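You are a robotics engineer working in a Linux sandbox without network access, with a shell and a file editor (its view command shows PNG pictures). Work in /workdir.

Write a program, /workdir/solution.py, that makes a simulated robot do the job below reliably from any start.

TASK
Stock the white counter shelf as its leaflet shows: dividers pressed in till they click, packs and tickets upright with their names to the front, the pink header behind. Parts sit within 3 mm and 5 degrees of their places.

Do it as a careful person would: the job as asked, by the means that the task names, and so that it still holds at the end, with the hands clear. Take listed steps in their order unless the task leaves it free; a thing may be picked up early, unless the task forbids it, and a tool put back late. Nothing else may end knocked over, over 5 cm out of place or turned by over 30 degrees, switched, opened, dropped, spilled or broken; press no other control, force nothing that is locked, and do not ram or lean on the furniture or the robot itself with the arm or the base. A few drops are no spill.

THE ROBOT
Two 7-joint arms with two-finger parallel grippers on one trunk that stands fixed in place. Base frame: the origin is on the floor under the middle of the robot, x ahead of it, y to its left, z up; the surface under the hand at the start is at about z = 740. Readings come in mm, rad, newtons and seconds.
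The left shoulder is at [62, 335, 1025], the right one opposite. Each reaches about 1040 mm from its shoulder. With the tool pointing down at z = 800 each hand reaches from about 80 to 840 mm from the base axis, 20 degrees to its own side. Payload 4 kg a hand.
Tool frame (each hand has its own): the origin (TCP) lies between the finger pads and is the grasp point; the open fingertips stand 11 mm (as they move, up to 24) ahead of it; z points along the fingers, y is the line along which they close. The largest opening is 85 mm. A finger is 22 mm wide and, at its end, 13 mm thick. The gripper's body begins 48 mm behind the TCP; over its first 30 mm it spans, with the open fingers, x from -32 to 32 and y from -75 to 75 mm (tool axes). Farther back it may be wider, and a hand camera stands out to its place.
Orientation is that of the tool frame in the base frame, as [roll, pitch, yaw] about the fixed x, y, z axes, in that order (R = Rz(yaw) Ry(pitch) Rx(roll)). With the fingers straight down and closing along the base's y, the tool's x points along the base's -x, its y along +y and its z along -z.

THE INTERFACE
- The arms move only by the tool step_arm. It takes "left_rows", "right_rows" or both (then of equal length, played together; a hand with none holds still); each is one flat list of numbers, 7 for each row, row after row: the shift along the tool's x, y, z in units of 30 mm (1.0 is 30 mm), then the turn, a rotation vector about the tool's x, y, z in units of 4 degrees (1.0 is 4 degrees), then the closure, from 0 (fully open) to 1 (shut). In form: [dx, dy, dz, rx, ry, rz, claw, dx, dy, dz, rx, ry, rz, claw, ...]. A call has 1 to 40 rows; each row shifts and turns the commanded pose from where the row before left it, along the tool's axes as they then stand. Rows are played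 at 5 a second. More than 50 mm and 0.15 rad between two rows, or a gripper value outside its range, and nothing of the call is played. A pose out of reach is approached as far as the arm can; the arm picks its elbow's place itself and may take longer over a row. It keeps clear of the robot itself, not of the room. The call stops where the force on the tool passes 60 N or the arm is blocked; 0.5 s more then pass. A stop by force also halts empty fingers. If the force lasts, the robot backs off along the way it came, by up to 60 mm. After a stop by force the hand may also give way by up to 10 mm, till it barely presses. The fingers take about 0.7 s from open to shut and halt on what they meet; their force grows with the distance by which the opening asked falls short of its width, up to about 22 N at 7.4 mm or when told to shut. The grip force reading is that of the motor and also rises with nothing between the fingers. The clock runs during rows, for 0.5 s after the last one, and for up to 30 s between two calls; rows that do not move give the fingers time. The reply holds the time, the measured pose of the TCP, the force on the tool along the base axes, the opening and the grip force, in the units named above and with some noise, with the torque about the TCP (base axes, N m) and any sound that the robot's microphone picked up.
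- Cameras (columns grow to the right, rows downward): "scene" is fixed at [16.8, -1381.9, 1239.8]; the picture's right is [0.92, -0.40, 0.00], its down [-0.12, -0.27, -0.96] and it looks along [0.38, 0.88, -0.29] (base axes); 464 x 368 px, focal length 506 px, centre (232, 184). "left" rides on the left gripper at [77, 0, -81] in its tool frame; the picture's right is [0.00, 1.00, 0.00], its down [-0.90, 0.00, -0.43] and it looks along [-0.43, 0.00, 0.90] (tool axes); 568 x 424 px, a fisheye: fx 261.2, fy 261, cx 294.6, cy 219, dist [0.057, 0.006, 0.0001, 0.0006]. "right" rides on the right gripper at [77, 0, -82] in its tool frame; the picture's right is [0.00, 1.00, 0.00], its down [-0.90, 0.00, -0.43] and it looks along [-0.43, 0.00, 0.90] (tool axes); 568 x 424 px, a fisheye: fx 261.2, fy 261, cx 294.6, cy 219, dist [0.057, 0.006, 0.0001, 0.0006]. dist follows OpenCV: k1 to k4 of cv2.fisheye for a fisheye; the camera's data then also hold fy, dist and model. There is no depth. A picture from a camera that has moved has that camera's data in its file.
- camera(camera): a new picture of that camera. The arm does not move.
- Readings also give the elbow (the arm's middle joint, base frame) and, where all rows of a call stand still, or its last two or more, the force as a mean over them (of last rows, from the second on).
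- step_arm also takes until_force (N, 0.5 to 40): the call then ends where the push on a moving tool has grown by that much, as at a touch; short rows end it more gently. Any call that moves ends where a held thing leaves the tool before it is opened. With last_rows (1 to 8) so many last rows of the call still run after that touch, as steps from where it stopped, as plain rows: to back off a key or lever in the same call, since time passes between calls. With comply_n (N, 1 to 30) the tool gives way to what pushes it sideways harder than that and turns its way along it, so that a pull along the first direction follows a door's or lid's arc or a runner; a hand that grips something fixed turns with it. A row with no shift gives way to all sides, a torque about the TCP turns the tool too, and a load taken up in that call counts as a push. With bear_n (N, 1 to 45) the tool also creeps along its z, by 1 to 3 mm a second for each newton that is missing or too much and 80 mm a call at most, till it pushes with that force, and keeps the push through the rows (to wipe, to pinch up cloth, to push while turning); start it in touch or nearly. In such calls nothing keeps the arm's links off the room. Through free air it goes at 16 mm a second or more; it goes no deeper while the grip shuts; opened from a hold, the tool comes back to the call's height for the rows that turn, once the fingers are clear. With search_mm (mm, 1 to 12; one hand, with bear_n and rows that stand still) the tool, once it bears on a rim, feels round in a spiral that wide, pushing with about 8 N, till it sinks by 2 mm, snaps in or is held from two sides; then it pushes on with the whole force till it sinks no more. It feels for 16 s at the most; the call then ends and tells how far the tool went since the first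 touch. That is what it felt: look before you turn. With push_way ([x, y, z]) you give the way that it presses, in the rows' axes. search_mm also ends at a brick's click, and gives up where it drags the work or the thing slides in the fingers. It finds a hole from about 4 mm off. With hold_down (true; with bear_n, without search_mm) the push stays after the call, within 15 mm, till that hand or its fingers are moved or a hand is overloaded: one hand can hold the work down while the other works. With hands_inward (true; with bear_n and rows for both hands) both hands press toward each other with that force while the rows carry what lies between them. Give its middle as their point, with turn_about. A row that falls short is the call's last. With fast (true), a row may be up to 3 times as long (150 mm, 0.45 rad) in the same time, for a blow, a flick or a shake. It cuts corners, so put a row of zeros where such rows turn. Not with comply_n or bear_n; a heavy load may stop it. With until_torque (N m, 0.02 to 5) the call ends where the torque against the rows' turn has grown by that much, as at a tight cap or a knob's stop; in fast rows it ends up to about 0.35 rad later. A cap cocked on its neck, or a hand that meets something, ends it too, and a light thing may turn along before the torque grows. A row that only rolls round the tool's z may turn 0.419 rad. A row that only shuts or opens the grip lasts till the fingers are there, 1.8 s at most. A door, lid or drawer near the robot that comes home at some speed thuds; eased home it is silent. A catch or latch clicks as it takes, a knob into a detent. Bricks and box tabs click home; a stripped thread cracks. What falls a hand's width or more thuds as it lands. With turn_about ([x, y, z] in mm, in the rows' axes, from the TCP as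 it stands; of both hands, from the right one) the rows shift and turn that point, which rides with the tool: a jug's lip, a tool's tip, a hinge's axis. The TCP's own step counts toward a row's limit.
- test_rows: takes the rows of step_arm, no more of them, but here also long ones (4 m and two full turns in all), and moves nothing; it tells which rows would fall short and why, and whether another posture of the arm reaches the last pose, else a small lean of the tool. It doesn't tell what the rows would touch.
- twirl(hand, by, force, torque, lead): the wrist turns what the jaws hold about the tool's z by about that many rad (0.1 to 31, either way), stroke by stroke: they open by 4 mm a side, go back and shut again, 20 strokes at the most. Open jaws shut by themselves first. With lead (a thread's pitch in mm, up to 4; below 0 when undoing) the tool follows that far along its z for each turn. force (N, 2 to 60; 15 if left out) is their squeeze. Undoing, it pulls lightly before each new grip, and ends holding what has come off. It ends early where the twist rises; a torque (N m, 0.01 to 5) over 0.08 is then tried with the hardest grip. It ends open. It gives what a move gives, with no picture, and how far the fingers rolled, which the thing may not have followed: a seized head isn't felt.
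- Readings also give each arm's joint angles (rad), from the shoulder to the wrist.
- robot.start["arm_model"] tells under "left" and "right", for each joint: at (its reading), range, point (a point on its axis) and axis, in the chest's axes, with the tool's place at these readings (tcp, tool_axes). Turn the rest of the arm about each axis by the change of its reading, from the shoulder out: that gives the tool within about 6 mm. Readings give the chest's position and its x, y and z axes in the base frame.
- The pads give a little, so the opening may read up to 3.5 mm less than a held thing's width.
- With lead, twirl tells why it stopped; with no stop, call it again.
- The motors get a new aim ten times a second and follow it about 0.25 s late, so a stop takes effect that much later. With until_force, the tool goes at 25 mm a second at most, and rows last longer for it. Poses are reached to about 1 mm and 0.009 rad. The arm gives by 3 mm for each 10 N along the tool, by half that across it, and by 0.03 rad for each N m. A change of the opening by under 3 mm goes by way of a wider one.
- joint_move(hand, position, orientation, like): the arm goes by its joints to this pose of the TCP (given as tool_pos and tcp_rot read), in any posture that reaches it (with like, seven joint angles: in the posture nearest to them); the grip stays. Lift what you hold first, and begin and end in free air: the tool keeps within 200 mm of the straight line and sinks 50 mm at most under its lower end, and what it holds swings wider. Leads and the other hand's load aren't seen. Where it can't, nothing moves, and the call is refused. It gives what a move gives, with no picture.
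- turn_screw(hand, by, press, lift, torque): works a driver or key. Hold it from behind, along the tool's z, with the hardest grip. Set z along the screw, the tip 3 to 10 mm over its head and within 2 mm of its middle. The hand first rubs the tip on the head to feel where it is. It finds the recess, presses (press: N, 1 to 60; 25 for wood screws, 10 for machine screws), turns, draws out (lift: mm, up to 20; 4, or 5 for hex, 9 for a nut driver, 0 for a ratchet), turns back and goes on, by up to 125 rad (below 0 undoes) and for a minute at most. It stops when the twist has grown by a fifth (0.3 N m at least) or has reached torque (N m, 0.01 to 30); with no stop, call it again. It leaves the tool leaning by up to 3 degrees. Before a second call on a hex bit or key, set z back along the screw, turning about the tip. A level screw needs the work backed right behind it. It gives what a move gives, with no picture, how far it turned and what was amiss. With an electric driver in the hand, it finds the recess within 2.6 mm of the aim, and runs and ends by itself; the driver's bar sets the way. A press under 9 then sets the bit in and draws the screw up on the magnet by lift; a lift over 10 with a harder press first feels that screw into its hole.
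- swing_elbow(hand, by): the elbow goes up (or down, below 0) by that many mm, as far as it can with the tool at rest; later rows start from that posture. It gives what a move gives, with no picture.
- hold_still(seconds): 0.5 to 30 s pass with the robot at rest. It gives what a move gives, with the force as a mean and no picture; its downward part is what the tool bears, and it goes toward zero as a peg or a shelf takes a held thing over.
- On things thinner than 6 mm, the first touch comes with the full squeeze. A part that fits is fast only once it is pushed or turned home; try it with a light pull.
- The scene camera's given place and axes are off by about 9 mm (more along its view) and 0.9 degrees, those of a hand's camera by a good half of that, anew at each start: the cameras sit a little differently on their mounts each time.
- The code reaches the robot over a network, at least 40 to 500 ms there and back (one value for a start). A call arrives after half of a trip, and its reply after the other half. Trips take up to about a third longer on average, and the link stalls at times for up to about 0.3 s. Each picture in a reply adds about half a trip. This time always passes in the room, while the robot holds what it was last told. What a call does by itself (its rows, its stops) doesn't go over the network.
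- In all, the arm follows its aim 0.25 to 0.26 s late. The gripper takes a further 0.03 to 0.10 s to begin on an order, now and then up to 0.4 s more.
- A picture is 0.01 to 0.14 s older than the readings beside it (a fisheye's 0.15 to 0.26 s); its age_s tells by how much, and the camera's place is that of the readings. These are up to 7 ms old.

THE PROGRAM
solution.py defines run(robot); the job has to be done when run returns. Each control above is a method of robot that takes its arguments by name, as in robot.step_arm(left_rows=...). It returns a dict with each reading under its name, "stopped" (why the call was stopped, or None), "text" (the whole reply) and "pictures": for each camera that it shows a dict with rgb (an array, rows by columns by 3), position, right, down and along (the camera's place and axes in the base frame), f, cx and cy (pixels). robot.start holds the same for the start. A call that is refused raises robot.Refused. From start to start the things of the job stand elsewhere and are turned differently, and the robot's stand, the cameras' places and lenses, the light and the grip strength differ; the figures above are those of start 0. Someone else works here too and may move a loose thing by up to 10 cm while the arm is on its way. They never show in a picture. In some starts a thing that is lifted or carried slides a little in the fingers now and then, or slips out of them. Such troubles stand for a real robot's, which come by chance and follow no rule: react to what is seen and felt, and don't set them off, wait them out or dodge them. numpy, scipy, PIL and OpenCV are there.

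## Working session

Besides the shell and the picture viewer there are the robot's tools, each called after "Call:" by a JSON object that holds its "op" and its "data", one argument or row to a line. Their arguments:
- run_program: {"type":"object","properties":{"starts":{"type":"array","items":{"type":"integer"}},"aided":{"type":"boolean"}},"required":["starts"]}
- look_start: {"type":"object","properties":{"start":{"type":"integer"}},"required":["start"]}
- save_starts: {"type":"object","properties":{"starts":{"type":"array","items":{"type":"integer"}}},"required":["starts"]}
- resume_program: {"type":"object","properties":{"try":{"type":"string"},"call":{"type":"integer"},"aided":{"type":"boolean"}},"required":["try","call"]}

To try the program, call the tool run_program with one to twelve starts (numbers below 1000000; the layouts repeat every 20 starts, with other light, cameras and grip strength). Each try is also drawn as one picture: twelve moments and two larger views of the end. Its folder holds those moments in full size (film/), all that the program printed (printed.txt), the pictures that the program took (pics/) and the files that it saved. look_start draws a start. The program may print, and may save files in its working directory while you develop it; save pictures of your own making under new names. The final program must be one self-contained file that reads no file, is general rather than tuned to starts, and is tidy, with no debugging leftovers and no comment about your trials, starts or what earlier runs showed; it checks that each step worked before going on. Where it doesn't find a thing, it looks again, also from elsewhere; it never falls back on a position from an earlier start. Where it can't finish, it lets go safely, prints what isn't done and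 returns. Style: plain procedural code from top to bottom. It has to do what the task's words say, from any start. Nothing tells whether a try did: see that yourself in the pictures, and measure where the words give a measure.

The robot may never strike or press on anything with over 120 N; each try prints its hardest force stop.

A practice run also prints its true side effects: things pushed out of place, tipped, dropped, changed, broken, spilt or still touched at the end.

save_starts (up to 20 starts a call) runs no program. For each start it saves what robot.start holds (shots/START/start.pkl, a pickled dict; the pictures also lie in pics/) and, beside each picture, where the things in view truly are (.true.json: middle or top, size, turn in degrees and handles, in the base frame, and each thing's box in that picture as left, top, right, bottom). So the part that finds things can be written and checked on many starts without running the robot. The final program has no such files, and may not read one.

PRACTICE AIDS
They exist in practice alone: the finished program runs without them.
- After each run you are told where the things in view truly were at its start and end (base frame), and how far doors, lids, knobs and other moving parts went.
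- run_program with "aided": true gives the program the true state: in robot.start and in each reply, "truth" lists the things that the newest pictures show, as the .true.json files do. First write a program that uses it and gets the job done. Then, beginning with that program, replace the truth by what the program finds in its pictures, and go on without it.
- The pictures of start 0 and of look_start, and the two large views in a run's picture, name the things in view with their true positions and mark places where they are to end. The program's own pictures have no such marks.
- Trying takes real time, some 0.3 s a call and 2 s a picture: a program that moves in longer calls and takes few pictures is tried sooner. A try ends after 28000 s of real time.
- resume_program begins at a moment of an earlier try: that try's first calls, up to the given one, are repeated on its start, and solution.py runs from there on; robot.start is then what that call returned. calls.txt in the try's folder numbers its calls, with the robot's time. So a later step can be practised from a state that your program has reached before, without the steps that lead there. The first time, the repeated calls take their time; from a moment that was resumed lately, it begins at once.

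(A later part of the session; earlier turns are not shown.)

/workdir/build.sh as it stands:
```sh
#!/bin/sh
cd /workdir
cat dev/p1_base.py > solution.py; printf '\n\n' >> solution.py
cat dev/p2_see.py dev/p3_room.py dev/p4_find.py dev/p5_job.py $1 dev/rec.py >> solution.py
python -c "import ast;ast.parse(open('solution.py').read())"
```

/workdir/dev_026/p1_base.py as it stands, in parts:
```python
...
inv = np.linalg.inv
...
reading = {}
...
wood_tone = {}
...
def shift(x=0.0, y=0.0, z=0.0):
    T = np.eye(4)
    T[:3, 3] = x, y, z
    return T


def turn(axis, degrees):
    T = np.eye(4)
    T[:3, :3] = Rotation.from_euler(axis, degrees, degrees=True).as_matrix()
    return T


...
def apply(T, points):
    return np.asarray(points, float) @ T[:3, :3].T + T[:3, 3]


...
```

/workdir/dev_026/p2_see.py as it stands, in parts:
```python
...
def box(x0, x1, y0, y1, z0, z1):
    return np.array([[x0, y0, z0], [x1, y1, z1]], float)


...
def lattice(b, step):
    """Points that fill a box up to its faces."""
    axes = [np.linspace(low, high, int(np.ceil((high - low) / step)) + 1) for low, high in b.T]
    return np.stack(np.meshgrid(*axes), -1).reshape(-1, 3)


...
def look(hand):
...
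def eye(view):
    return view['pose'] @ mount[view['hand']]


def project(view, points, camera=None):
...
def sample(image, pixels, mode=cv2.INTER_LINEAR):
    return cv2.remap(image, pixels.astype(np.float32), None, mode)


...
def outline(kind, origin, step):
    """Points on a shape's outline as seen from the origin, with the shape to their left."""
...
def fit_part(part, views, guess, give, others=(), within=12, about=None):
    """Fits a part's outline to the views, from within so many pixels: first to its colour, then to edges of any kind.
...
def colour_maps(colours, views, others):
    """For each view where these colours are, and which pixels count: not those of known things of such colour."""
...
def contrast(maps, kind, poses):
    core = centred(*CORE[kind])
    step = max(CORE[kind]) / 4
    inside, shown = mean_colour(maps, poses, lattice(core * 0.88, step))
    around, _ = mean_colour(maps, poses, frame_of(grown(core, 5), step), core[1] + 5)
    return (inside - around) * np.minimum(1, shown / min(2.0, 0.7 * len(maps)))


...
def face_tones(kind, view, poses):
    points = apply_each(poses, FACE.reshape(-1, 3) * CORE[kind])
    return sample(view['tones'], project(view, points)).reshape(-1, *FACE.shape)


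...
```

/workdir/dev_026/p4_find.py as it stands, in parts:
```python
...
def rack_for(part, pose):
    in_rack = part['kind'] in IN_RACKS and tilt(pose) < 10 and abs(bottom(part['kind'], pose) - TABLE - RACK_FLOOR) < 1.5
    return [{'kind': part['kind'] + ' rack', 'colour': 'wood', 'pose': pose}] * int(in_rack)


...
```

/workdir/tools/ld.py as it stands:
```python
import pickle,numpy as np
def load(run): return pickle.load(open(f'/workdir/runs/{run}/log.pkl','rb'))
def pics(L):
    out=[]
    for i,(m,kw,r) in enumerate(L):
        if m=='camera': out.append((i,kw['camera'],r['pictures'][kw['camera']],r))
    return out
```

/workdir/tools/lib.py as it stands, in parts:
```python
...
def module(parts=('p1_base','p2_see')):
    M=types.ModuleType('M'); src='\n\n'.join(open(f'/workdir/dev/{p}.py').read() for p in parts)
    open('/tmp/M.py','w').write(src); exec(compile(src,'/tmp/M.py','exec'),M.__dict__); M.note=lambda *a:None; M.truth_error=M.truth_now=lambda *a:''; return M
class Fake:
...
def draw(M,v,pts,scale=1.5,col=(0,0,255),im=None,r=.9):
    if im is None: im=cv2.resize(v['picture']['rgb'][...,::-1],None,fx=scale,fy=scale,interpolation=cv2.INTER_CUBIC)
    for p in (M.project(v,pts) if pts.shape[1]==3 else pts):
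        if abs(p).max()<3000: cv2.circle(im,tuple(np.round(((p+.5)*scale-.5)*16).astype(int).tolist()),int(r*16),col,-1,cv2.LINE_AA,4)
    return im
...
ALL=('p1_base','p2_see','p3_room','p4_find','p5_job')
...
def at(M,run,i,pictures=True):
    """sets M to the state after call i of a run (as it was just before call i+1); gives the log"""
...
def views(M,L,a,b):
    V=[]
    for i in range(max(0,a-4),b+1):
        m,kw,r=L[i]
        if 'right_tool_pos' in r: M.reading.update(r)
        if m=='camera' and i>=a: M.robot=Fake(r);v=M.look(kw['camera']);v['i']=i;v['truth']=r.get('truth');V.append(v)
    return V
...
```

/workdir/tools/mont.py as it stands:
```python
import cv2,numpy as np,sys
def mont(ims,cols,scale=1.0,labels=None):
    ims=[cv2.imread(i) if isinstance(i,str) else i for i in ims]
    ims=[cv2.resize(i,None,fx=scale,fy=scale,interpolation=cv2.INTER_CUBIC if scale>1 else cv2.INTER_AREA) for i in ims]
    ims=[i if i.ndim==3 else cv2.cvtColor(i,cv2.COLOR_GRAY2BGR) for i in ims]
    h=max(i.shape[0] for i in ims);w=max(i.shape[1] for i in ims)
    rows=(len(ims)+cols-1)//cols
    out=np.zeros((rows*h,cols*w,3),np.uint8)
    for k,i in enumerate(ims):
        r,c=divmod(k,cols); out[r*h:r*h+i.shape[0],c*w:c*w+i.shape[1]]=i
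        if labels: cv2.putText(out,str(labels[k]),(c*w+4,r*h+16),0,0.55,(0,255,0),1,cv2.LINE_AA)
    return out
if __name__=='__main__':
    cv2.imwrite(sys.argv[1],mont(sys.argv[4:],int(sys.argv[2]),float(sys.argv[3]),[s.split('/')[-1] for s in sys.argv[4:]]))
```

View /workdir/runs/026_start93/film.png

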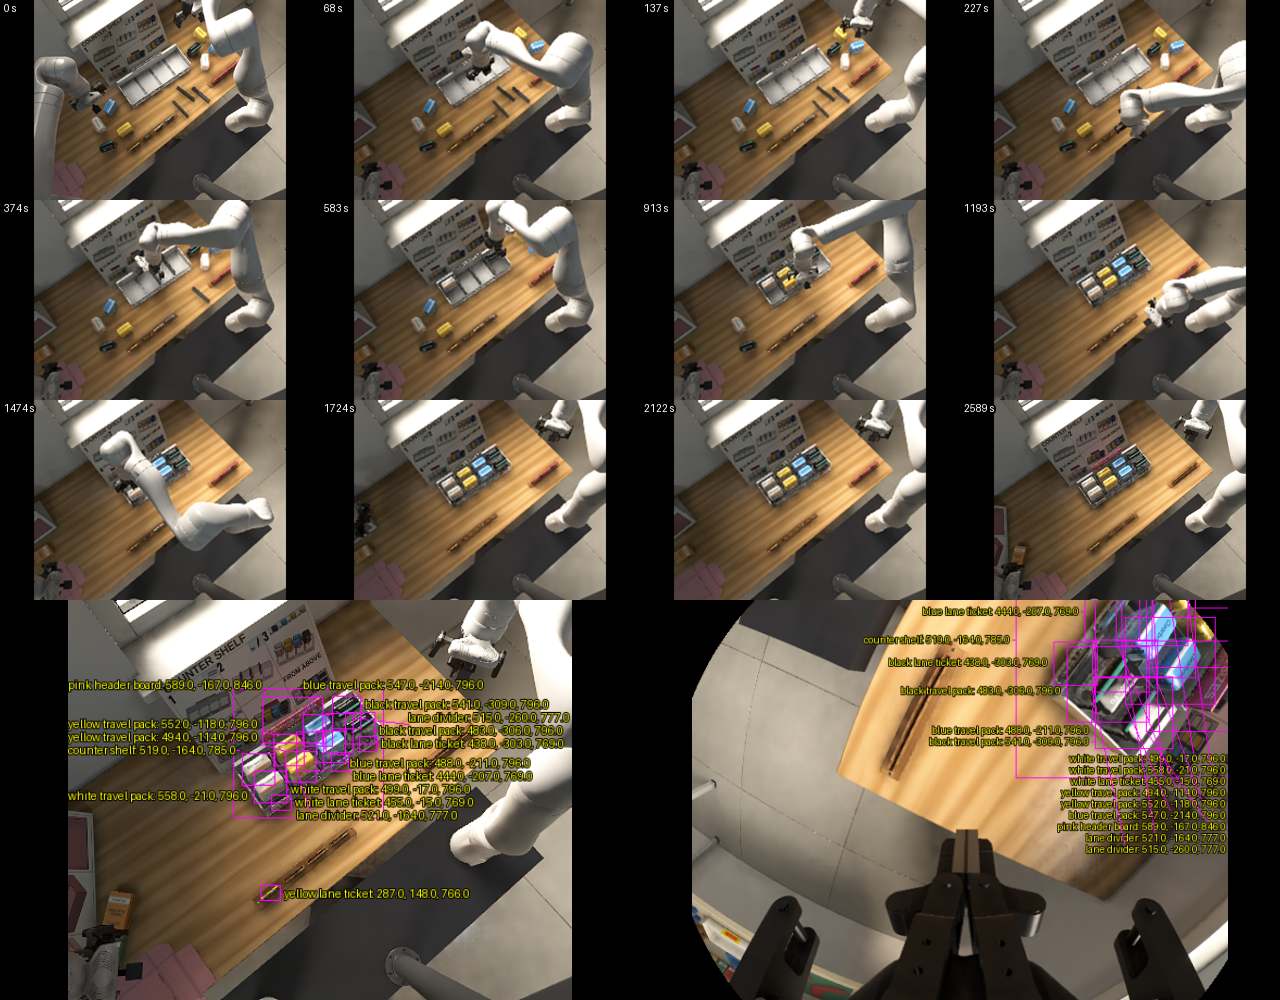

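View /workdir/runs/026_start99/film.png

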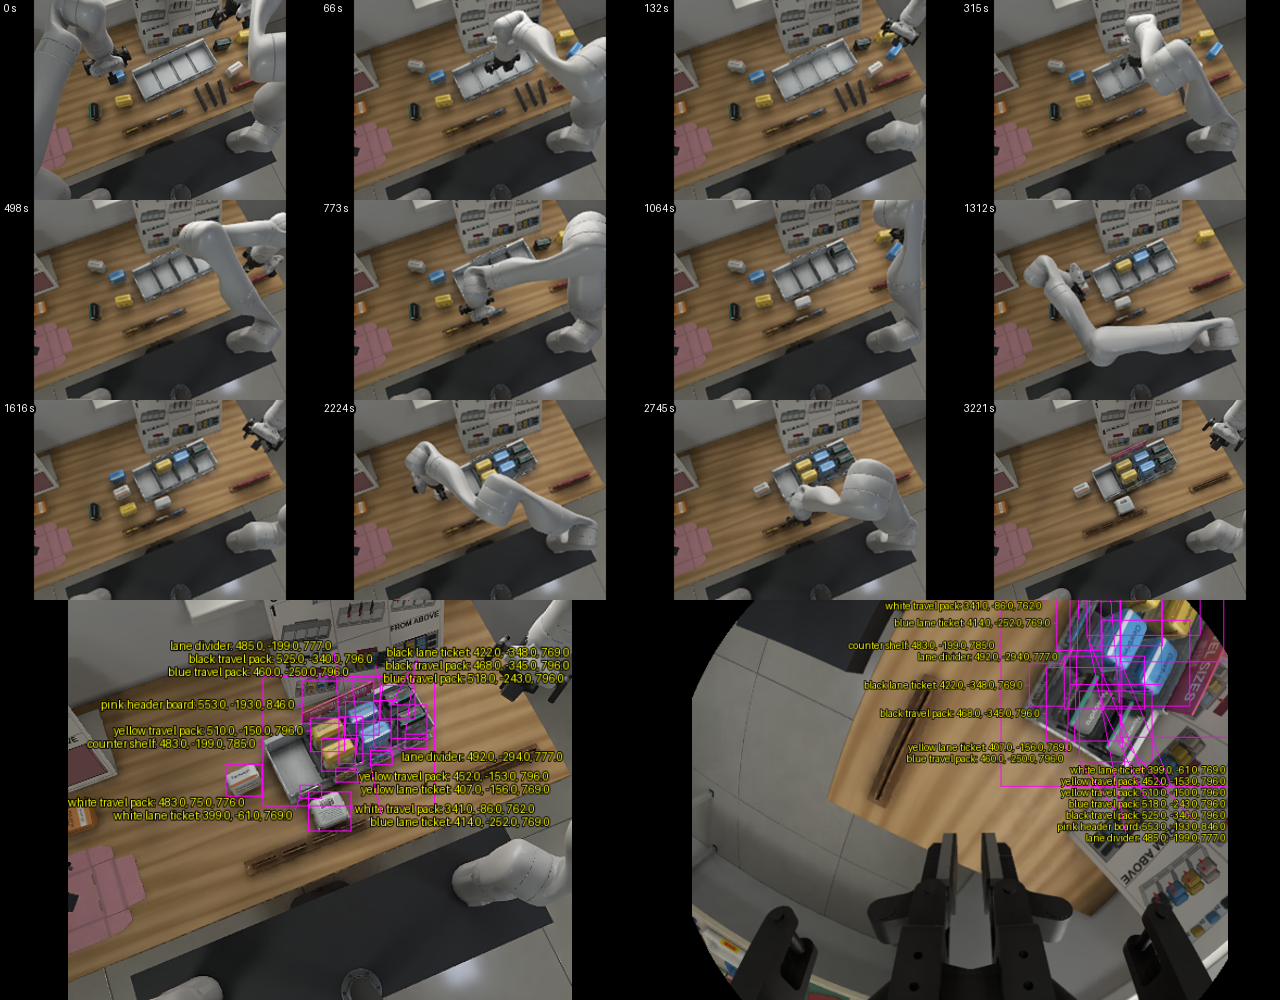

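```bash
cd /workdir; cat dev/rec.py; ./build.sh
```

```text
# ---- development recorder (not part of the final program) ----
import pickle as _pickle, traceback as _tb, builtins as _b
_LOG = []
_TXT = []
def note(*a):
    _TXT.append('[%d] ' % (len(_LOG) - 1) + ' '.join(str(np.round(x, 2).tolist()) if isinstance(x, (np.ndarray, float, np.floating)) else str(x) for x in a))
def truth_error(part, pose):
    """truth minus belief, in the believed frame"""
    for m, kw, r in reversed(_LOG[-3:]):
        c = [t for t in r.get('truth', []) if part['kind'] in t['name'] and (part['kind'] in ('divider', 'header') or part['colour'] in t['name'])]
        if c:
            t = min(c, key=lambda t: norm(np.subtract(t['centre'], pose[:3, 3])))
            d = apply(inv(pose), t['centre'])
            return 'T%s y%.0f t%s' % (np.round(d, 1).tolist(), (t['yaw'] - heading(pose) + 90) % 180 - 90, t['tilt'])
    return 'T?'
def truth_now(part):
    for m, kw, r in reversed(_LOG[-3:]):
        c = [t for t in r.get('truth', []) if part['kind'] in t['name'] and (part['kind'] in ('divider', 'header') or part['colour'] in t['name'])]
        if c:
            t = min(c, key=lambda t: norm(np.subtract(t['centre'], part['pose'][:3, 3])))
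            return 'NOW %s yaw %s tilt %s' % (t['centre'], t['yaw'], t['tilt'])
    return 'NOW ?'
import time as _time
_STATES = []
def _snapshot():
    return dict(parts=[{k: (list(v) if isinstance(v, list) else v) for k, v in p.items()} for p in parts], shelf=shelf.get('pose'),
                fixtures=[dict(f) for f in fixtures[2:]], mount=dict(mount), wood_tone=dict(wood_tone), work_area=work_area.copy(),
                asked_opening=dict(asked_opening), heard=list(heard[-60:]), wound_up=set(globals().get('wound_up', ())))
class _Rec:
    def __init__(self, r):
        self._r = r; self.start = r.start; self.Refused = r.Refused
        _LOG.append(('start', {}, r.start))
    def __getattr__(self, name):
        def f(**kw):
            _STATES.append(_snapshot())
            try:
                out = getattr(self._r, name)(**kw)
            except self._r.Refused as e:
                _LOG.append((name, kw, {'refused': str(e)})); note('REFUSED', name, e); raise
            _LOG.append((name, kw, out))
            extra = [l for l in out['text'].split('\n') if not l.startswith(('t:', 'left', 'right', 'chest', 'taken', 'stops so far', 'stopped in'))]
            if name != 'test_rows' and (extra or out.get('stopped')) and not (not extra and 'changed by as much' in out['stopped']): note('   >>', (out.get('stopped') or '')[:90], [e[:120] for e in extra])
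            return out
        return f
_run = run
def run(robot):
    t0 = _time.time()
    try:
        _run(_Rec(robot))
    except Exception:
        _TXT.append(_tb.format_exc()); print(_tb.format_exc()[-700:])
    finally:
        note('END real', _time.time() - t0, 'cpu', _time.process_time(), 'sim', reading.get('t'))
        _pickle.dump(_LOG, open('log.pkl', 'wb')); _pickle.dump(_STATES, open('states.pkl', 'wb')); open('notes.txt', 'w').write('\n'.join(_TXT) + '\n')
```

Call:
{"op": "run_program", "data": {
  "starts": [93,99,98],
  "aided": true
}}

```text
start 93: the program ran to its end; ended at 250 s after 74 calls; force stops 0; side effects: none; picture: runs/027_start93/film.png
truly, at the start (base frame, mm): counter shelf middle [519.0, -164.0, 785.0], turned -93.0 degrees; white travel pack middle [487.0, 229.0, 776.0], turned 176.0 degrees; white travel pack middle [407.0, -430.0, 776.0], turned -37.0 degrees; white lane ticket middle [287.0, -2.0, 766.0], turned -90.0 degrees; yellow travel pack middle [549.0, -523.0, 776.0], turned 3.0 degrees; yellow travel pack middle [383.0, 137.0, 776.0], turned -92.0 degrees; yellow lane ticket middle [287.0, 148.0, 766.0], turned -90.0 degrees; blue travel pack middle [434.0, -541.0, 776.0], turned -111.0 degrees; blue travel pack middle [526.0, 127.0, 776.0], turned -66.0 degrees; blue lane ticket middle [287.0, -77.0, 766.0], turned -90.0 degrees; black travel pack middle [367.0, 251.0, 776.0], turned 72.0 degrees; black travel pack middle [502.0, -429.0, 776.0], turned -89.0 degrees; black lane ticket middle [287.0, 73.0, 766.0], turned -90.0 degrees; pink header board middle [292.0, -475.0, 779.0], turned -90.0 degrees; lane divider middle [293.0, -157.0, 766.0], turned -86.0 degrees; lane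 divider middle [339.0, -232.0, 766.0], turned -78.0 degrees
truly, at the end (base frame, mm): counter shelf middle [519.0, -164.0, 785.0], turned -93.0 degrees; white travel pack middle [487.0, 229.0, 776.0], turned 176.0 degrees; white travel pack middle [407.0, -430.0, 776.0], turned -37.0 degrees; white lane ticket middle [287.0, -2.0, 766.0], turned -90.0 degrees; yellow travel pack middle [549.0, -523.0, 776.0], turned 3.0 degrees; yellow travel pack middle [383.0, 137.0, 776.0], turned -92.0 degrees; yellow lane ticket middle [287.0, 148.0, 766.0], turned -90.0 degrees; blue travel pack middle [434.0, -541.0, 776.0], turned -111.0 degrees; blue travel pack middle [526.0, 127.0, 776.0], turned -66.0 degrees; blue lane ticket middle [287.0, -77.0, 766.0], turned -90.0 degrees; black travel pack middle [367.0, 251.0, 776.0], turned 72.0 degrees; black travel pack middle [502.0, -429.0, 776.0], turned -89.0 degrees; black lane ticket middle [287.0, 73.0, 766.0], turned -90.0 degrees; pink header board middle [292.0, -475.0, 779.0], turned -90.0 degrees; lane divider middle [293.0, -157.0, 766.0], turned -86.0 degrees; lane divider middle [339.0, -232.0, 766.0], turned -78.0 degrees
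Stopped: not found: mixed ticket.
Not done: white pack, yellow pack, blue pack, black pack, white pack, yellow pack, blue pack, black pack, pink header, mixed ticket, mixed ticket, mixed ticket, divider, divider, divider

start 99: the program ran to its end; ended at 1557 s after 547 calls; force stops 0; side effects: none; picture: runs/027_start99/film.png
truly, at the start (base frame, mm): counter shelf middle [483.0, -199.0, 785.0], turned -86.0 degrees; white travel pack middle [644.0, 148.0, 776.0], turned 57.0 degrees; white travel pack middle [374.0, -466.0, 776.0], turned -78.0 degrees; white lane ticket middle [287.0, -52.0, 766.0], turned -90.0 degrees; yellow travel pack middle [516.0, -599.0, 776.0], turned 78.0 degrees; yellow travel pack middle [428.0, 84.0, 776.0], turned -100.0 degrees; yellow lane ticket middle [287.0, 98.0, 766.0], turned -90.0 degrees; blue travel pack middle [423.0, -603.0, 776.0], turned -61.0 degrees; blue travel pack middle [551.0, 72.0, 776.0], turned -88.0 degrees; blue lane ticket middle [287.0, -127.0, 766.0], turned -90.0 degrees; black travel pack middle [428.0, 227.0, 776.0], turned 165.0 degrees; black travel pack middle [519.0, -472.0, 776.0], turned -99.0 degrees; black lane ticket middle [287.0, 23.0, 766.0], turned -90.0 degrees; pink header board middle [292.0, -525.0, 779.0], turned -90.0 degrees; lane divider middle [303.0, -260.0, 766.0], turned -88.0 degrees; lane divider middle [306.0, -316.0, 766.0], turned -91.0 degrees
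truly, at the end (base frame, mm): counter shelf middle [483.0, -199.0, 785.0], turned -86.0 degrees; white travel pack middle [446.0, -59.0, 796.0], turned -86.0 degrees; white travel pack middle [503.0, -52.0, 796.0], turned -86.0 degrees; white lane ticket middle [400.0, -61.0, 769.0], turned -86.0 degrees; yellow travel pack middle [453.0, -152.0, 796.0], turned -86.0 degrees; yellow travel pack middle [511.0, -149.0, 796.0], turned -86.0 degrees; yellow lane ticket middle [407.0, -157.0, 769.0], turned -85.0 degrees; blue travel pack middle [518.0, -244.0, 796.0], turned -85.0 degrees; blue travel pack middle [461.0, -249.0, 796.0], turned -86.0 degrees; blue lane ticket middle [414.0, -252.0, 769.0], turned -85.0 degrees; black travel pack middle [467.0, -345.0, 796.0], turned -85.0 degrees; black travel pack middle [525.0, -341.0, 796.0], turned -85.0 degrees; black lane ticket middle [421.0, -348.0, 769.0], turned -86.0 degrees; pink header board middle [553.0, -193.0, 846.0], turned -86.0 degrees; lane divider middle [492.0, -294.0, 777.0], turned -86.0 degrees; lane divider middle [485.0, -199.0, 777.0], turned -86.0 degrees
The shelf is stocked.

start 98: the program ran to its end; ended at 1527 s after 530 calls; force stops 0; side effects: none; picture: runs/027_start98/film.png
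truly, at the start (base frame, mm): counter shelf middle [513.0, -107.0, 785.0], turned -90.0 degrees; white travel pack middle [503.0, 298.0, 776.0], turned -56.0 degrees; white travel pack middle [411.0, -387.0, 776.0], turned -87.0 degrees; white lane ticket middle [287.0, 48.0, 766.0], turned -90.0 degrees; yellow travel pack middle [585.0, -503.0, 776.0], turned -161.0 degrees; yellow travel pack middle [384.0, 151.0, 776.0], turned 141.0 degrees; yellow lane ticket middle [287.0, 198.0, 766.0], turned -90.0 degrees; blue travel pack middle [479.0, -500.0, 776.0], turned -89.0 degrees; blue travel pack middle [503.0, 158.0, 776.0], turned -101.0 degrees; blue lane ticket middle [287.0, -27.0, 766.0], turned -90.0 degrees; black travel pack middle [361.0, 273.0, 776.0], turned 83.0 degrees; black travel pack middle [603.0, -399.0, 776.0], turned -71.0 degrees; black lane ticket middle [287.0, 123.0, 766.0], turned -90.0 degrees; pink header board middle [292.0, -425.0, 779.0], turned -90.0 degrees; lane divider middle [311.0, -131.0, 766.0], turned -52.0 degrees; lane divider middle [286.0, -207.0, 766.0], turned -94.0 degrees
truly, at the end (base frame, mm): counter shelf middle [513.0, -107.0, 785.0], turned -90.0 degrees; white travel pack middle [486.0, 37.0, 796.0], turned -90.0 degrees; white travel pack middle [544.0, 38.0, 796.0], turned -89.0 degrees; white lane ticket middle [440.0, 37.0, 769.0], turned -90.0 degrees; yellow travel pack middle [486.0, -60.0, 796.0], turned -90.0 degrees; yellow travel pack middle [544.0, -60.0, 796.0], turned -90.0 degrees; yellow lane ticket middle [440.0, -59.0, 769.0], turned -90.0 degrees; blue travel pack middle [546.0, -154.0, 796.0], turned -90.0 degrees; blue travel pack middle [488.0, -156.0, 796.0], turned -90.0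 degrees; blue lane ticket middle [441.0, -156.0, 769.0], turned -90.0 degrees; black travel pack middle [487.0, -252.0, 796.0], turned -89.0 degrees; black travel pack middle [546.0, -251.0, 796.0], turned -89.0 degrees; black lane ticket middle [442.0, -251.0, 769.0], turned -90.0 degrees; pink header board middle [583.0, -107.0, 846.0], turned -90.0 degrees; lane divider middle [516.0, -203.0, 777.0], turned -90.0 degrees; lane divider middle [515.0, -107.0, 777.0], turned -89.0 degrees
Trying again: the black pack is not where it was.
Trying again: the part slipped out of the fingers.
The shelf is stocked.
```

```bash
cd /workdir/tools; cut -c1-200 ../runs/027_start93/notes.txt; cat > t59.py <<'EOF'
from lib import *
M=module(ALL);run=sys.argv[1]
L=at(M,run,74);V=views(M,L,55,74)[-9:]
ims=[]
for v in V:
    im=None
    for q in M.parts:
        if q['kind']=='ticket':
            pts,_=M.outline('ticket',M.apply(M.inv(q['pose']),M.eye(v)[:3,3]),4);im=draw(M,v,M.apply(q['pose'],pts),scale=1,im=im,r=.5)
    ims.append(im)
cv2.imwrite('/workdir/view/a.png',np.vstack([np.hstack(ims[:3]),np.hstack(ims[3:6]),np.hstack(ims[6:9])]))
print([v['i'] for v in V])
EOF
python t59.py 027_start93
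```

```text
[6] leaflet [80.0, -5.0] 3.22
[13] shelf left [475.29, -156.42] -93.76 0.1 [-2.21, 0.01, -17.98] [5.2, 0.44, 4.96]
[13] shelf left [518.37, -163.9] -94.45 0.91 [3.21, -1.89, -3.74] [2.49, -20.36, 15.42]
[13] leaflet [105.0, 15.0] 4.17
[24] shelf right [520.58, -163.44] -93.35 0.94 [2.2, 2.09, -8.49] [-13.14, -4.4, -2.84]
[24] leaflet [105.0, 15.0] 4.7
[24] left again [2.18, -1.62, -3.72] [2.43, -13.81, 1.8]
[62] match white pack False [487.69, 230.39, 775.75] 174.88 0.0 0.89 0.79 [1.41, 2.43, 1.41, 2.43]
[62] match white pack False [406.31, -429.64, 775.75] -36.56 0.0 0.92 0.76 [1.77, 1.42, 1.77, 1.42]
[62] match yellow pack False [382.41, 138.6, 775.75] -92.21 0.0 0.71 0.72 [2.33, 1.04, 2.33, 1.05]
[62] match yellow pack False [548.79, -523.22, 775.75] 2.49 0.0 0.71 0.82 [1.39, 2.36, 1.39, 2.36]
[62] match blue pack False [525.87, 128.59, 775.75] -65.9 0.0 0.74 0.85 [2.44, 1.3, 2.45, 1.3]
[62] match blue pack False [433.38, -540.27, 775.75] -110.41 0.0 0.74 0.88 [2.58, 1.36, 2.58, 1.37]
[62] match black pack False [367.23, 253.46, 775.75] 71.54 0.0 0.46 0.75 [1.1, 2.04, 1.08, 2.04]
[62] match black pack False [500.89, -428.43, 775.75] -89.45 0.0 0.45 0.84 [2.27, 1.17, 0.85, 0.81]
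[62] match white pack False [719.57, 45.13, 775.75] -0.3 0.0 0.73 0.53 [1.01, 1.26, 1.0, 1.25]
[62] match white pack False [406.31, -429.63, 775.75] -36.54 0.0 0.92 0.76 [1.76, 1.42, 1.77, 1.42]
[62] match yellow pack False [382.41, 138.65, 775.75] -92.21 0.0 0.71 0.72 [2.33, 1.05, 2.33, 1.04]
[62] match yellow pack False [383.29, -346.0, 775.75] -108.99 0.0 0.02 0.0 [0.01, 0.01, 0.07, 0.02]
[62] match blue pack False [525.86, 128.61, 775.75] -65.9 0.0 0.74 0.85 [2.45, 1.3, 2.45, 1.3]
[62] match blue pack False [467.89, -435.46, 775.75] 102.26 0.0 0.01 0.22 [0.26, 0.33, 0.13, 0.23]
[62] match black pack False [367.23, 253.45, 775.75] 71.53 0.0 0.46 0.75 [1.09, 2.04, 1.07, 2.03]
[62] match black pack False [729.27, -339.02, 775.75] 175.66 0.0 0.33 0.34 [0.68, 0.55, 0.52, 0.45]
[62] match pink header False [291.46, -474.45, 779.0] -90.08 0.0 0.81 0.9 [2.1, 1.51, 2.1, 1.51]
[62] match mixed ticket False [286.34, -1.96, 766.0] -89.96 0.0 0.85 0.96 [2.19, 1.59, 2.19, 1.59]
[62] row [0.0, 0.83, 0.98]
[62] row [0.0, 0.83, 0.31]
[62] row [0.0, 0.31, 0.46]
[62] match divider False [291.57, -156.57, 766.0] 93.61 0.0 0.85 0.93 [1.78, 1.78, 1.72, 1.72]
[62] match divider False [280.37, -291.71, 766.0] 98.37 0.0 0.82 0.9 [1.73, 1.73, 1.72, 1.72]
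[62] match divider False [337.63, -232.18, 766.0] -78.19 0.0 0.79 0.97 [1.76, 1.76, 1.76, 1.76]
[68] match mixed ticket False [196.54, 230.66, 766.0] -90.47 0.0 0.37 0.48 [1.24, 0.64, 1.22, 0.59]
[74] match mixed ticket False [196.81, 256.73, 766.0] -91.5 0.0 0.35 0.54 [0.85, 0.26, 1.28, 0.7]
[74] END real 206.16 cpu 58.54 sim 248.9
[58, 60, 62, 64, 66, 68, 70, 72, 74]
```

View /workdir/view/a.png

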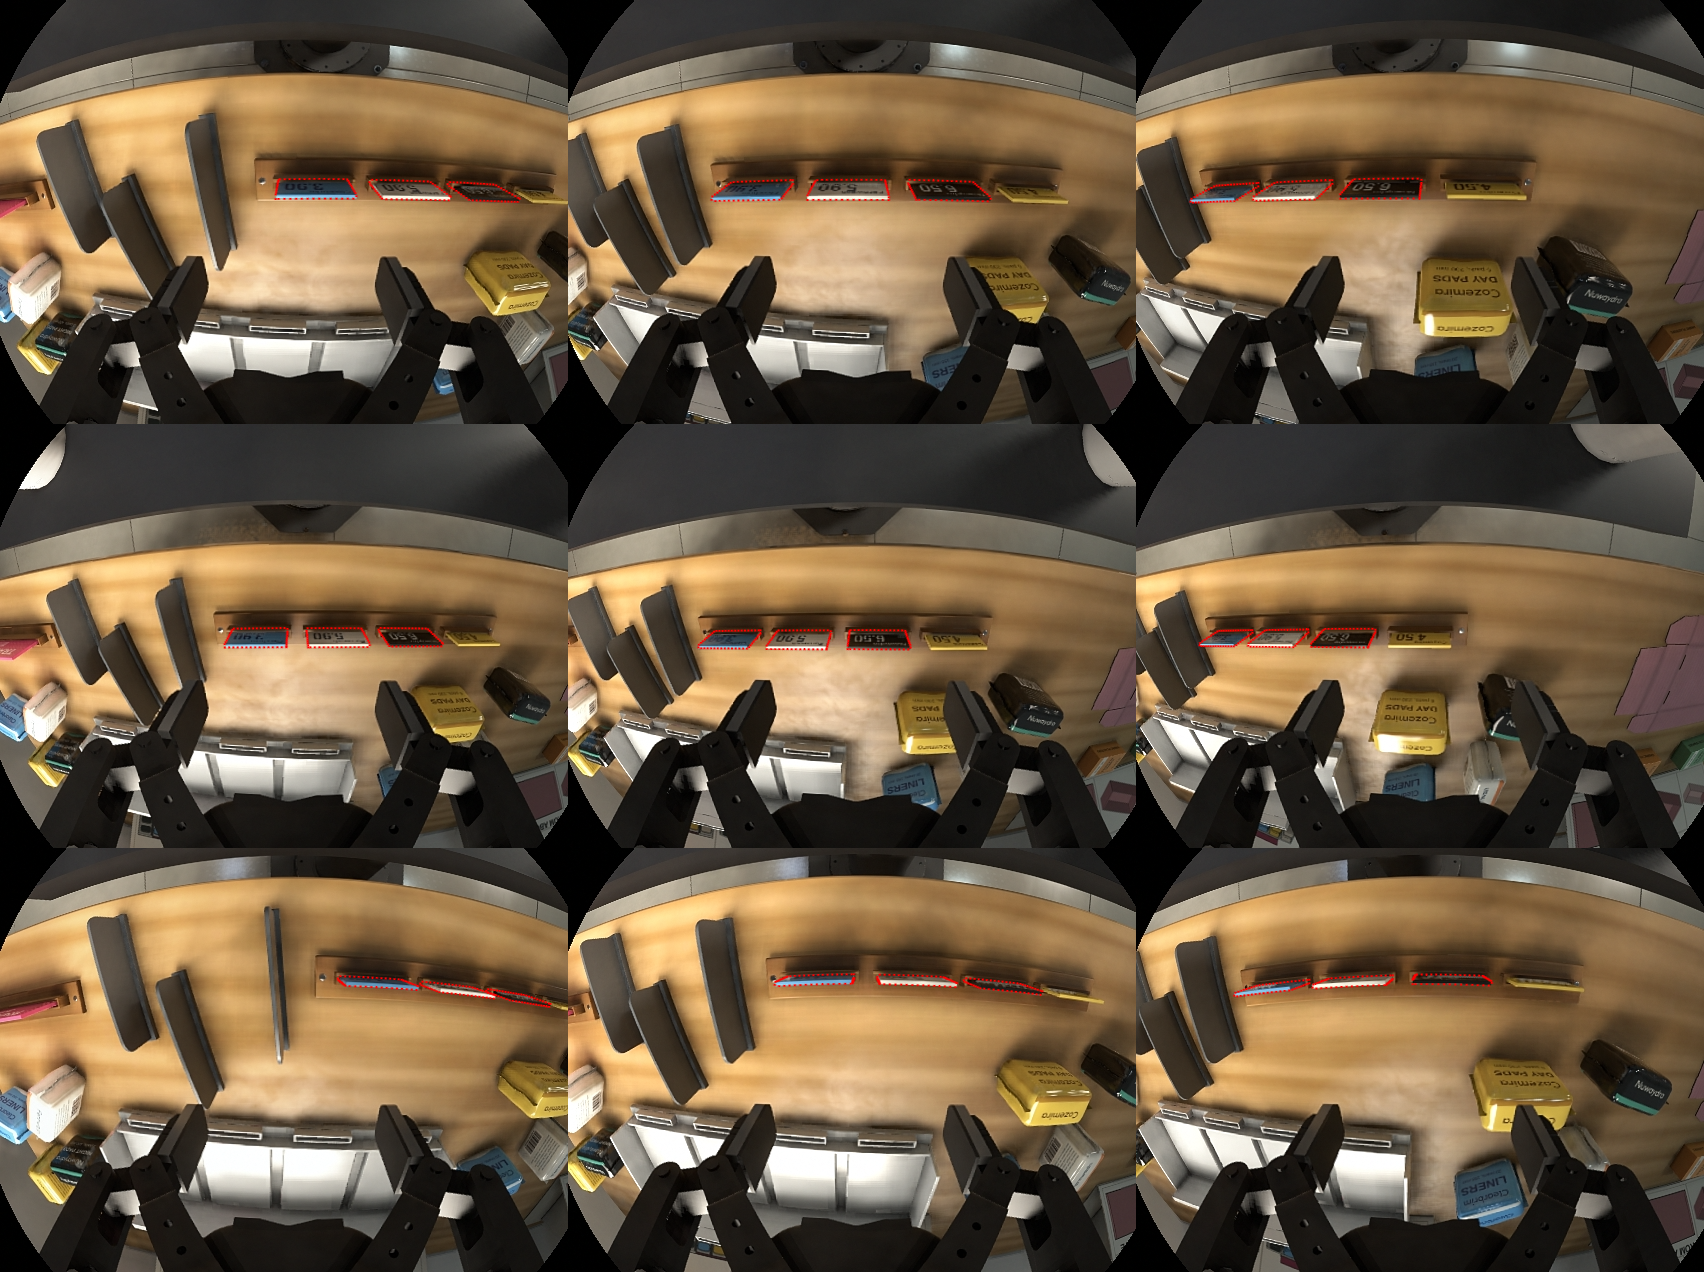

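```bash
cd /workdir/tools; cat >> lib.py <<'EOF'
def pic_views(M,run,a=1,b=10**6,opening=85):
    """views from the pictures of an unrecorded try"""
    import glob,json
    V=[]
    for f in sorted(glob.glob(f'/workdir/runs/{run}/pics/*_*.json'),key=lambda f:int(os.path.basename(f).split('_')[0])):
        i,hand=os.path.basename(f)[:-5].split('_');i=int(i)
        if not a<=i<=b or hand=='scene' or 'true' in hand: continue
        p=json.load(open(f));p['rgb']=cv2.imread(f[:-5]+'.png')[...,::-1].copy()
        C=M.shift(*p['position']);C[:3,:3]=M.Rotation.from_matrix(np.c_[p['right'],p['down'],p['along']]).as_matrix()
        K=M.shift(77,0,-81.5);K[:3,:3]=M.Rotation.from_matrix(np.c_[[0,1,0],[-.9,0,-.43],[-.43,0,.9]]).as_matrix();T=C@M.inv(K)
        M.reading.update({hand+'_tool_pos':T[:3,3],hand+'_tcp_rot':M.Rotation.from_matrix(T[:3,:3]).as_euler('xyz'),hand+'_gripper_width':opening})
        M.robot=Fake({'pictures':{hand:p}});v=M.look(hand);v['i']=i;V.append(v)
    return V
EOF
cat > t60.py <<'EOF'
"""tones of the tickets and the wood in the survey"""
from lib import *
import glob
M=module(ALL)
for run in sys.argv[1:]:
    L=load(run);cams=[i for i,l in enumerate(L[:90]) if l[0]=='camera'][:27]
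    L=at(M,run,cams[-1]+1);V=views(M,L,cams[-3],cams[-1]);w=M.wood_tone['right']
    t=[t for v in V for t in v['truth'] if 'yellow lane ticket' in t['name']][0];P=M.shift(*t['centre'])@M.turn('z',t['yaw'])
    v=V[-1];f=M.face_tones('ticket',v,P[None])[0].reshape(-1,3);f=f[f[:,2]>np.median(f[:,2])]
    wood=M.sample(v['tones'],M.project(v,M.apply(P,M.lattice(M.box(-40,40,25,45,-26,-26),5))[None]))[0]
    rack=M.sample(v['tones'],M.project(v,M.apply(P,M.lattice(M.box(-40,40,-15,-10,-18,-18),5))[None]))[0]
    c=M.contrast(M.colour_maps(['yellow'],V,[]),'ticket',P[None])[0];q=M.fit_part(dict(kind='ticket',colour='yellow'),V,P,[2,2,0,0,0,.03],M.rack_for(dict(kind='ticket'),P),within=2)[1]
    print(run,'w',w.round(2),'face',(np.median(f,0)-w).round(2),'wood',(np.median(wood,0)-w).round(2),'rack',(np.median(rack,0)-w).round(2),'c %.2f q %.2f'%(c,q),flush=True)
EOF
export OMP_NUM_THREADS=1; cd ../runs; A=$(ls -d 024* 023* 027*); B=$(ls -d 025* 022* 021_start11 021_start3 021_start0 021_start1); cd ../tools; (python t60.py $A > /tmp/a0 2>&1 & python t60.py $B > /tmp/a1 2>&1; wait); cat /tmp/a0 /tmp/a1
```

```text
023_start10 w [0.26 0.43 4.74] face [-0.07  0.43 -0.37] wood [-0.02 -0.03  0.01] rack [ 0.04  0.   -0.64] c 0.66 q 0.93
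023_start12 w [0.21 0.37 4.76] face [-0.03  0.5  -0.5 ] wood [-0.03 -0.04  0.11] rack [ 0.04  0.02 -0.78] c 0.42 q 0.98
023_start15 w [0.17 0.33 4.59] face [-0.05  0.45  0.07] wood [-0.    0.04  0.22] rack [ 0.04  0.03 -0.22] c 0.57 q 0.96
023_start19 w [0.19 0.34 4.32] face [-0.07  0.46 -0.21] wood [-0.04 -0.02  0.12] rack [ 0.03  0.03 -0.54] c 0.64 q 0.96
023_start3 w [0.21 0.37 4.55] face [-0.05  0.45 -0.25] wood [ 0.01  0.03 -0.59] rack [ 0.04  0.01 -0.51] c 0.60 q 0.98
023_start6 w [0.24 0.43 4.67] face [-0.03  0.49 -0.55] wood [-0.   -0.03 -0.03] rack [ 0.05  0.02 -0.83] c 0.46 q 0.96
024_start60 w [0.23 0.35 4.4 ] face [-0.06  0.48 -0.29] wood [ 0.01  0.03 -0.07] rack [ 0.05  0.05 -0.66] c 0.62 q 0.96
024_start61 w [0.2  0.33 4.55] face [-0.07  0.44 -0.07] wood [-0.01  0.03  0.12] rack [ 0.04  0.03 -0.26] c 0.66 q 0.95
024_start62 w [0.25 0.39 4.64] face [-0.    0.51 -0.41] wood [ 0.   -0.01  0.02] rack [ 0.06  0.02 -0.76] c 0.25 q 0.96
024_start63 w [0.24 0.39 4.87] face [-0.05  0.44 -0.28] wood [ 0.01  0.03 -0.7 ] rack [ 0.04  0.01 -0.63] c 0.56 q 0.97
024_start64 w [0.22 0.36 4.42] face [-0.06  0.46 -0.11] wood [-0.01  0.1  -0.12] rack [ 0.04  0.03 -0.41] c 0.65 q 0.95
024_start65 w [0.2  0.34 4.65] face [-0.06  0.43 -0.28] wood [-0.03 -0.01  0.12] rack [ 0.04  0.03 -0.53] c 0.61 q 0.96
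024_start66 w [0.25 0.44 4.6 ] face [-0.05  0.48 -0.45] wood [-0.   -0.02  0.07] rack [ 0.05  0.04 -0.72] c 0.61 q 0.97
024_start67 w [0.3  0.43 4.38] face [-0.07  0.42 -0.32] wood [-0.02  0.02 -0.31] rack [ 0.04  0.04 -0.58] c 0.62 q 0.97
024_start68 w [0.27 0.42 4.51] face [-0.07  0.44 -0.02] wood [-0.01  0.    0.22] rack [ 0.02 -0.01 -0.42] c 0.72 q 0.97
024_start69 w [0.15 0.33 4.39] face [-0.06  0.45 -0.04] wood [-0.01  0.02  0.04] rack [ 0.04  0.03 -0.48] c 0.62 q 0.96
027_start93 w [0.24 0.44 4.83] face [-0.    0.52 -0.61] wood [ 0.01 -0.05 -0.26] rack [ 0.07  0.02 -1.  ] c 0.31 q 0.97
027_start98 w [0.27 0.41 4.78] face [-0.14 -0.03  0.34] wood [-0.02 -0.07 -0.23] rack [-0.11 -0.24 -0.24] c 0.03 q 1.00
027_start99 w [0.23 0.39 4.56] face [-0.05  0.46 -0.34] wood [-0.03 -0.01  0.12] rack [ 0.04  0.04 -0.65] c 0.51 q 0.97
021_start0 w [0.24 0.42 4.66] face [-0.03  0.5  -0.11] wood [ 0.02  0.04 -0.04] rack [ 0.05  0.02 -0.54] c 0.49 q 0.96
021_start1 w [0.21 0.41 4.62] face [-0.08  0.43 -0.22] wood [-0.    0.03 -0.17] rack [ 0.05  0.04 -0.68] c 0.72 q 0.98
021_start11 w [0.2  0.37 4.53] face [-0.03  0.51 -0.47] wood [-0.01 -0.04 -0.04] rack [ 0.05  0.03 -0.74] c 0.45 q 0.98
021_start3 w [0.21 0.36 4.65] face [-0.05  0.43 -0.22] wood [ 0.    0.03 -0.53] rack [ 0.03  0.01 -0.47] c 0.61 q 0.98
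022_start13 w [0.19 0.38 4.38] face [-0.05  0.44 -0.01] wood [ 0.02  0.04 -0.12] rack [ 0.07  0.04 -0.49] c 0.58 q 0.86
022_start14 w [0.23 0.34 4.47] face [-0.06  0.43 -0.02] wood [-0.    0.03 -0.13] rack [ 0.03  0.03 -0.35] c 0.63 q 0.93
022_start15 w [0.17 0.33 4.59] face [-0.05  0.45  0.07] wood [0.   0.04 0.22] rack [ 0.04  0.02 -0.2 ] c 0.58 q 0.75
022_start17 w [0.27 0.43 4.58] face [-0.05  0.45 -0.29] wood [ 0.02  0.02 -0.22] rack [ 0.06  0.   -0.65] c 0.59 q 0.98
022_start18 w [0.24 0.38 4.56] face [-0.06  0.41  0.03] wood [-0.01  0.    0.06] rack [ 0.03  0.   -0.27] c 0.71 q 0.98
022_start2 w [0.25 0.39 4.53] face [-0.05  0.44 -0.23] wood [-0.01  0.01  0.1 ] rack [ 0.04  0.03 -0.51] c 0.60 q 0.96
022_start5 w [0.25 0.42 4.28] face [-0.11  0.41  0.02] wood [-0.06 -0.05  0.23] rack [-0.   -0.01 -0.19] c 0.74 q 0.94
022_start8 w [0.22 0.35 4.42] face [-0.06  0.42  0.09] wood [-0.    0.02  0.05] rack [ 0.04 -0.   -0.29] c 0.71 q 0.92
025_start70 w [0.24 0.45 4.6 ] face [-0.05  0.47 -0.25] wood [-0.03 -0.05  0.2 ] rack [ 0.03  0.   -0.61] c 0.56 q 0.97
025_start71 w [0.24 0.4  4.52] face [-0.04  0.46 -0.33] wood [ 0.01  0.04 -0.14] rack [ 0.05  0.06 -0.63] c 0.48 q 0.98
025_start73 w [0.23 0.36 4.64] face [-0.06  0.42 -0.48] wood [-0.   -0.02 -0.08] rack [ 0.04  0.   -0.67] c 0.53 q 0.94
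025_start74 w [0.23 0.35 4.62] face [-0.05  0.46 -0.24] wood [-0.    0.01 -0.2 ] rack [ 0.04  0.01 -0.54] c 0.62 q 0.97
025_start76 w [0.22 0.35 4.83] face [-0.06  0.42 -0.38] wood [-0.04 -0.09 -0.13] rack [ 0.04 -0.   -0.82] c 0.59 q 0.96
025_start77 w [0.29 0.48 4.43] face [-0.08  0.43 -0.17] wood [ 0.01  0.02 -0.32] rack [ 0.04 -0.01 -0.53] c 0.74 q 0.99
025_start78 w [0.27 0.4  4.52] face [-0.08  0.42 -0.06] wood [ 0.01  0.02 -0.26] rack [ 0.05  0.01 -0.55] c 0.72 q 0.99
025_start79 w [0.24 0.38 4.48] face [-0.05  0.43 -0.07] wood [0.   0.03 0.16] rack [ 0.06  0.05 -0.44] c 0.54 q 0.98
```

```bash
cd /workdir/tools; head -12 ../runs/027_start98/notes.txt | cut -c1-150; cat > t61.py <<'EOF'
import sys,glob,json,os,numpy as np
run=sys.argv[1];a,b=int(sys.argv[2]),int(sys.argv[3]);o=[]
for f in sorted(glob.glob(f'/workdir/runs/{run}/pics/*_*.json'),key=lambda f:int(os.path.basename(f).split('_')[0])):
    i,hand=os.path.basename(f)[:-5].split('_');i=int(i)
    if not a<=i<=b or hand=='scene' or 'true' in hand: continue
    p=json.load(open(f));C=np.eye(4);C[:3,3]=p['position'];C[:3,:3]=np.c_[p['right'],p['down'],p['along']]
    K=np.eye(4);K[:3,3]=77,0,-81.5;K[:3,:3]=np.c_[[0,1,0],[-.9,0,-.43],[-.43,0,.9]];T=C@np.linalg.inv(K)
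    o.append('%d%s(%d,%d,%d)'%(i,hand[0],*T[:3,3]))
print(' '.join(o))
EOF
python t61.py 026_start93 55 90; echo; python t61.py 026_start93 440 831;  head -3 ../runs/026_start93/calls.txt; sed -n 60,80p ../runs/026_start93/calls.txt | tr '\n' ';'
```

```text
[6] leaflet [105.0, 5.0] 3.47
[13] shelf left [477.36, -104.11] -89.64 0.11 [-1.64, 1.67, -19.44] [-0.37, -1.91, 2.1]
[13] shelf left [469.3, -86.93] -87.74 0.0 [0.0, 0.0, 0.0] [0.0, 0.0, 0.0]
[13] shelf left [513.45, -100.84] -90.27 0.42 [-8.34, 7.65, -28.75] [3.87, 19.33, 16.57]
[13] shelf left [438.22, -103.16] -98.22 0.07 [2.16, -2.52, 13.94] [-6.32, 9.53, 5.11]
[13] shelf left [466.39, -187.39] -88.86 0.0 [0.0, 0.0, 0.0] [0.0, 0.0, 0.0]
[13] shelf left [483.91, -25.36] -82.17 0.11 [2.96, -9.67, 12.74] [1.43, 21.2, 7.77]
[17] leaflet [100.0, 15.0] 4.57
[23] shelf left [514.63, -106.48] -89.56 0.91 [-1.36, 2.01, -2.91] [1.06, 5.91, -2.87]
[23] leaflet [100.0, 10.0] 4.84
[34] shelf right [516.16, -107.36] -89.51 0.93 [-2.73, -6.62, 3.23] [-5.55, -6.1, 6.21]
[34] leaflet [100.0, 10.0] 4.57
56r(630,-512,939) 59r(460,-493,939) 63r(290,-483,909) 66r(330,-453,909) 68r(329,-503,909) 71r(342,-93,888) 73r(339,-314,888) 76r(340,-192,889) 78r(300,-93,859) 80r(299,6,859) 83r(299,107,859) 86r(260,-43,898) 88r(260,57,900) 90r(261,157,900)

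442r(186,-183,888) 445r(200,-173,889) 447r(229,-204,889) 449r(218,-218,889) 452r(232,-215,869) 454r(234,-207,869) 456r(205,-176,869) 458r(198,-176,869) 461r(170,-202,979) 463r(201,-173,979) 465r(229,-204,979) 467r(200,-232,979) 471r(425,-51,879) 473r(458,-24,879) 475r(432,6,879) 477r(399,-19,879) 480r(186,-185,889) 482r(201,-173,889) 484r(229,-204,889) 486r(218,-218,889) 489r(185,-126,869) 491r(202,-88,869) 494r(164,-69,869) 496r(146,-108,869) 499r(171,-201,980) 501r(200,-173,979) 503r(229,-203,979) 505r(199,-233,978) 508r(439,-33,880) 510r(473,-5,880) 512r(444,25,878) 514r(413,-2,879) 518r(445,-12,822) 525r(446,-43,890) 527r(479,-15,890) 529r(450,16,889) 531r(419,-11,890) 534r(428,-6,869) 536r(460,19,868) 538r(488,-12,870) 540r(454,-39,869) 543r(446,-42,979) 546r(477,-16,980) 548r(451,16,978) 550r(419,-10,979) 553r(255,138,878) 555r(273,177,879) 557r(311,159,879) 559r(294,121,880) 562r(281,-1,820) 573r(417,-90,853) 575r(418,30,853) 578r(281,72,819) 591r(402,-378,853) 593r(401,-256,853) 599l(584,197,889) 601l(625,188,889) 603l(634,228,889) 605l(593,238,888) 608l(518,331,869) 610l(560,328,869) 612l(558,288,869) 614l(516,289,869) 617l(588,361,790) 621l(569,340,889) 623l(610,342,889) 626l(609,384,889) 628l(567,382,889) 631l(536,493,869) 633l(577,503,869) 635l(589,464,869) 637l(548,451,870) 640l(596,530,793) 644l(584,504,890) 646l(623,518,889) 648l(608,558,888) 650l(569,544,890) 654l(536,668,870) 656l(572,690,869) 658l(593,656,869) 660l(559,632,869) 663l(590,721,792) 667l(586,691,889) 669l(620,716,889) 671l(595,750,889) 673l(562,725,889) 676l(541,826,869) 678l(554,837,869) 680l(582,808,869) 682l(569,796,869) 686l(551,779,979) 688l(556,784,979) 690l(529,811,979) 692l(524,809,979) 695l(637,412,880) 697l(676,417,878) 699l(681,375,880) 701l(639,372,879) 704l(548,454,890) 706l(588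,465,890) 708l(577,505,890) 710l(536,494,889) 713l(596,535,802) 718l(584,507,889) 720l(624,522,889) 722l(608,561,889) 724l(571,547,889) 727l(540,667,869) 729l(575,690,869) 731l(598,654,870) 733l(563,631,870) 736l(590,723,792) 740l(586,693,890) 742l(621,717,889) 744l(596,751,888) 746l(561,727,890) 750l(659,400,869) 752l(697,403,873) 754l(698,361,873) 756l(669,359,862) 759l(587,693,980) 761l(610,711,979) 763l(586,744,979) 765l(563,727,979) 768l(702,452,879) 770l(744,457,880) 772l(750,415,879) 774l(708,411,879) 778l(548,453,889) 780l(588,467,889) 782l(577,506,890) 784l(536,495,889) 788l(644,311,869) 790l(685,307,869) 792l(683,266,869) 794l(639,269,869) 797l(550,454,980) 799l(588,466,980) 801l(577,506,979) 803l(536,495,979) 806l(710,277,880) 808l(752,272,879) 810l(747,231,880) 812l(705,235,879) 817r(290,-474,846)
1 1.8 s joint_move
2 3.2 s step_arm
3 18.7 s joint_move
60 189.6 s camera;61 193.0 s step_arm;62 193.2 s camera;63 226.7 s step_arm;64 227.0 s camera;65 230.3 s step_arm;66 230.7 s camera;67 234.1 s step_arm;68 234.3 s camera;69 238.1 s step_arm;70 242.3 s step_arm;71 242.5 s camera;72 247.7 s step_arm;73 248.0 s camera;74 253.1 s step_arm;75 253.4 s camera;76 258.6 s step_arm;77 258.8 s camera;78 260.9 s step_arm;79 267.7 s step_arm;80 268.0 s camera;
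```

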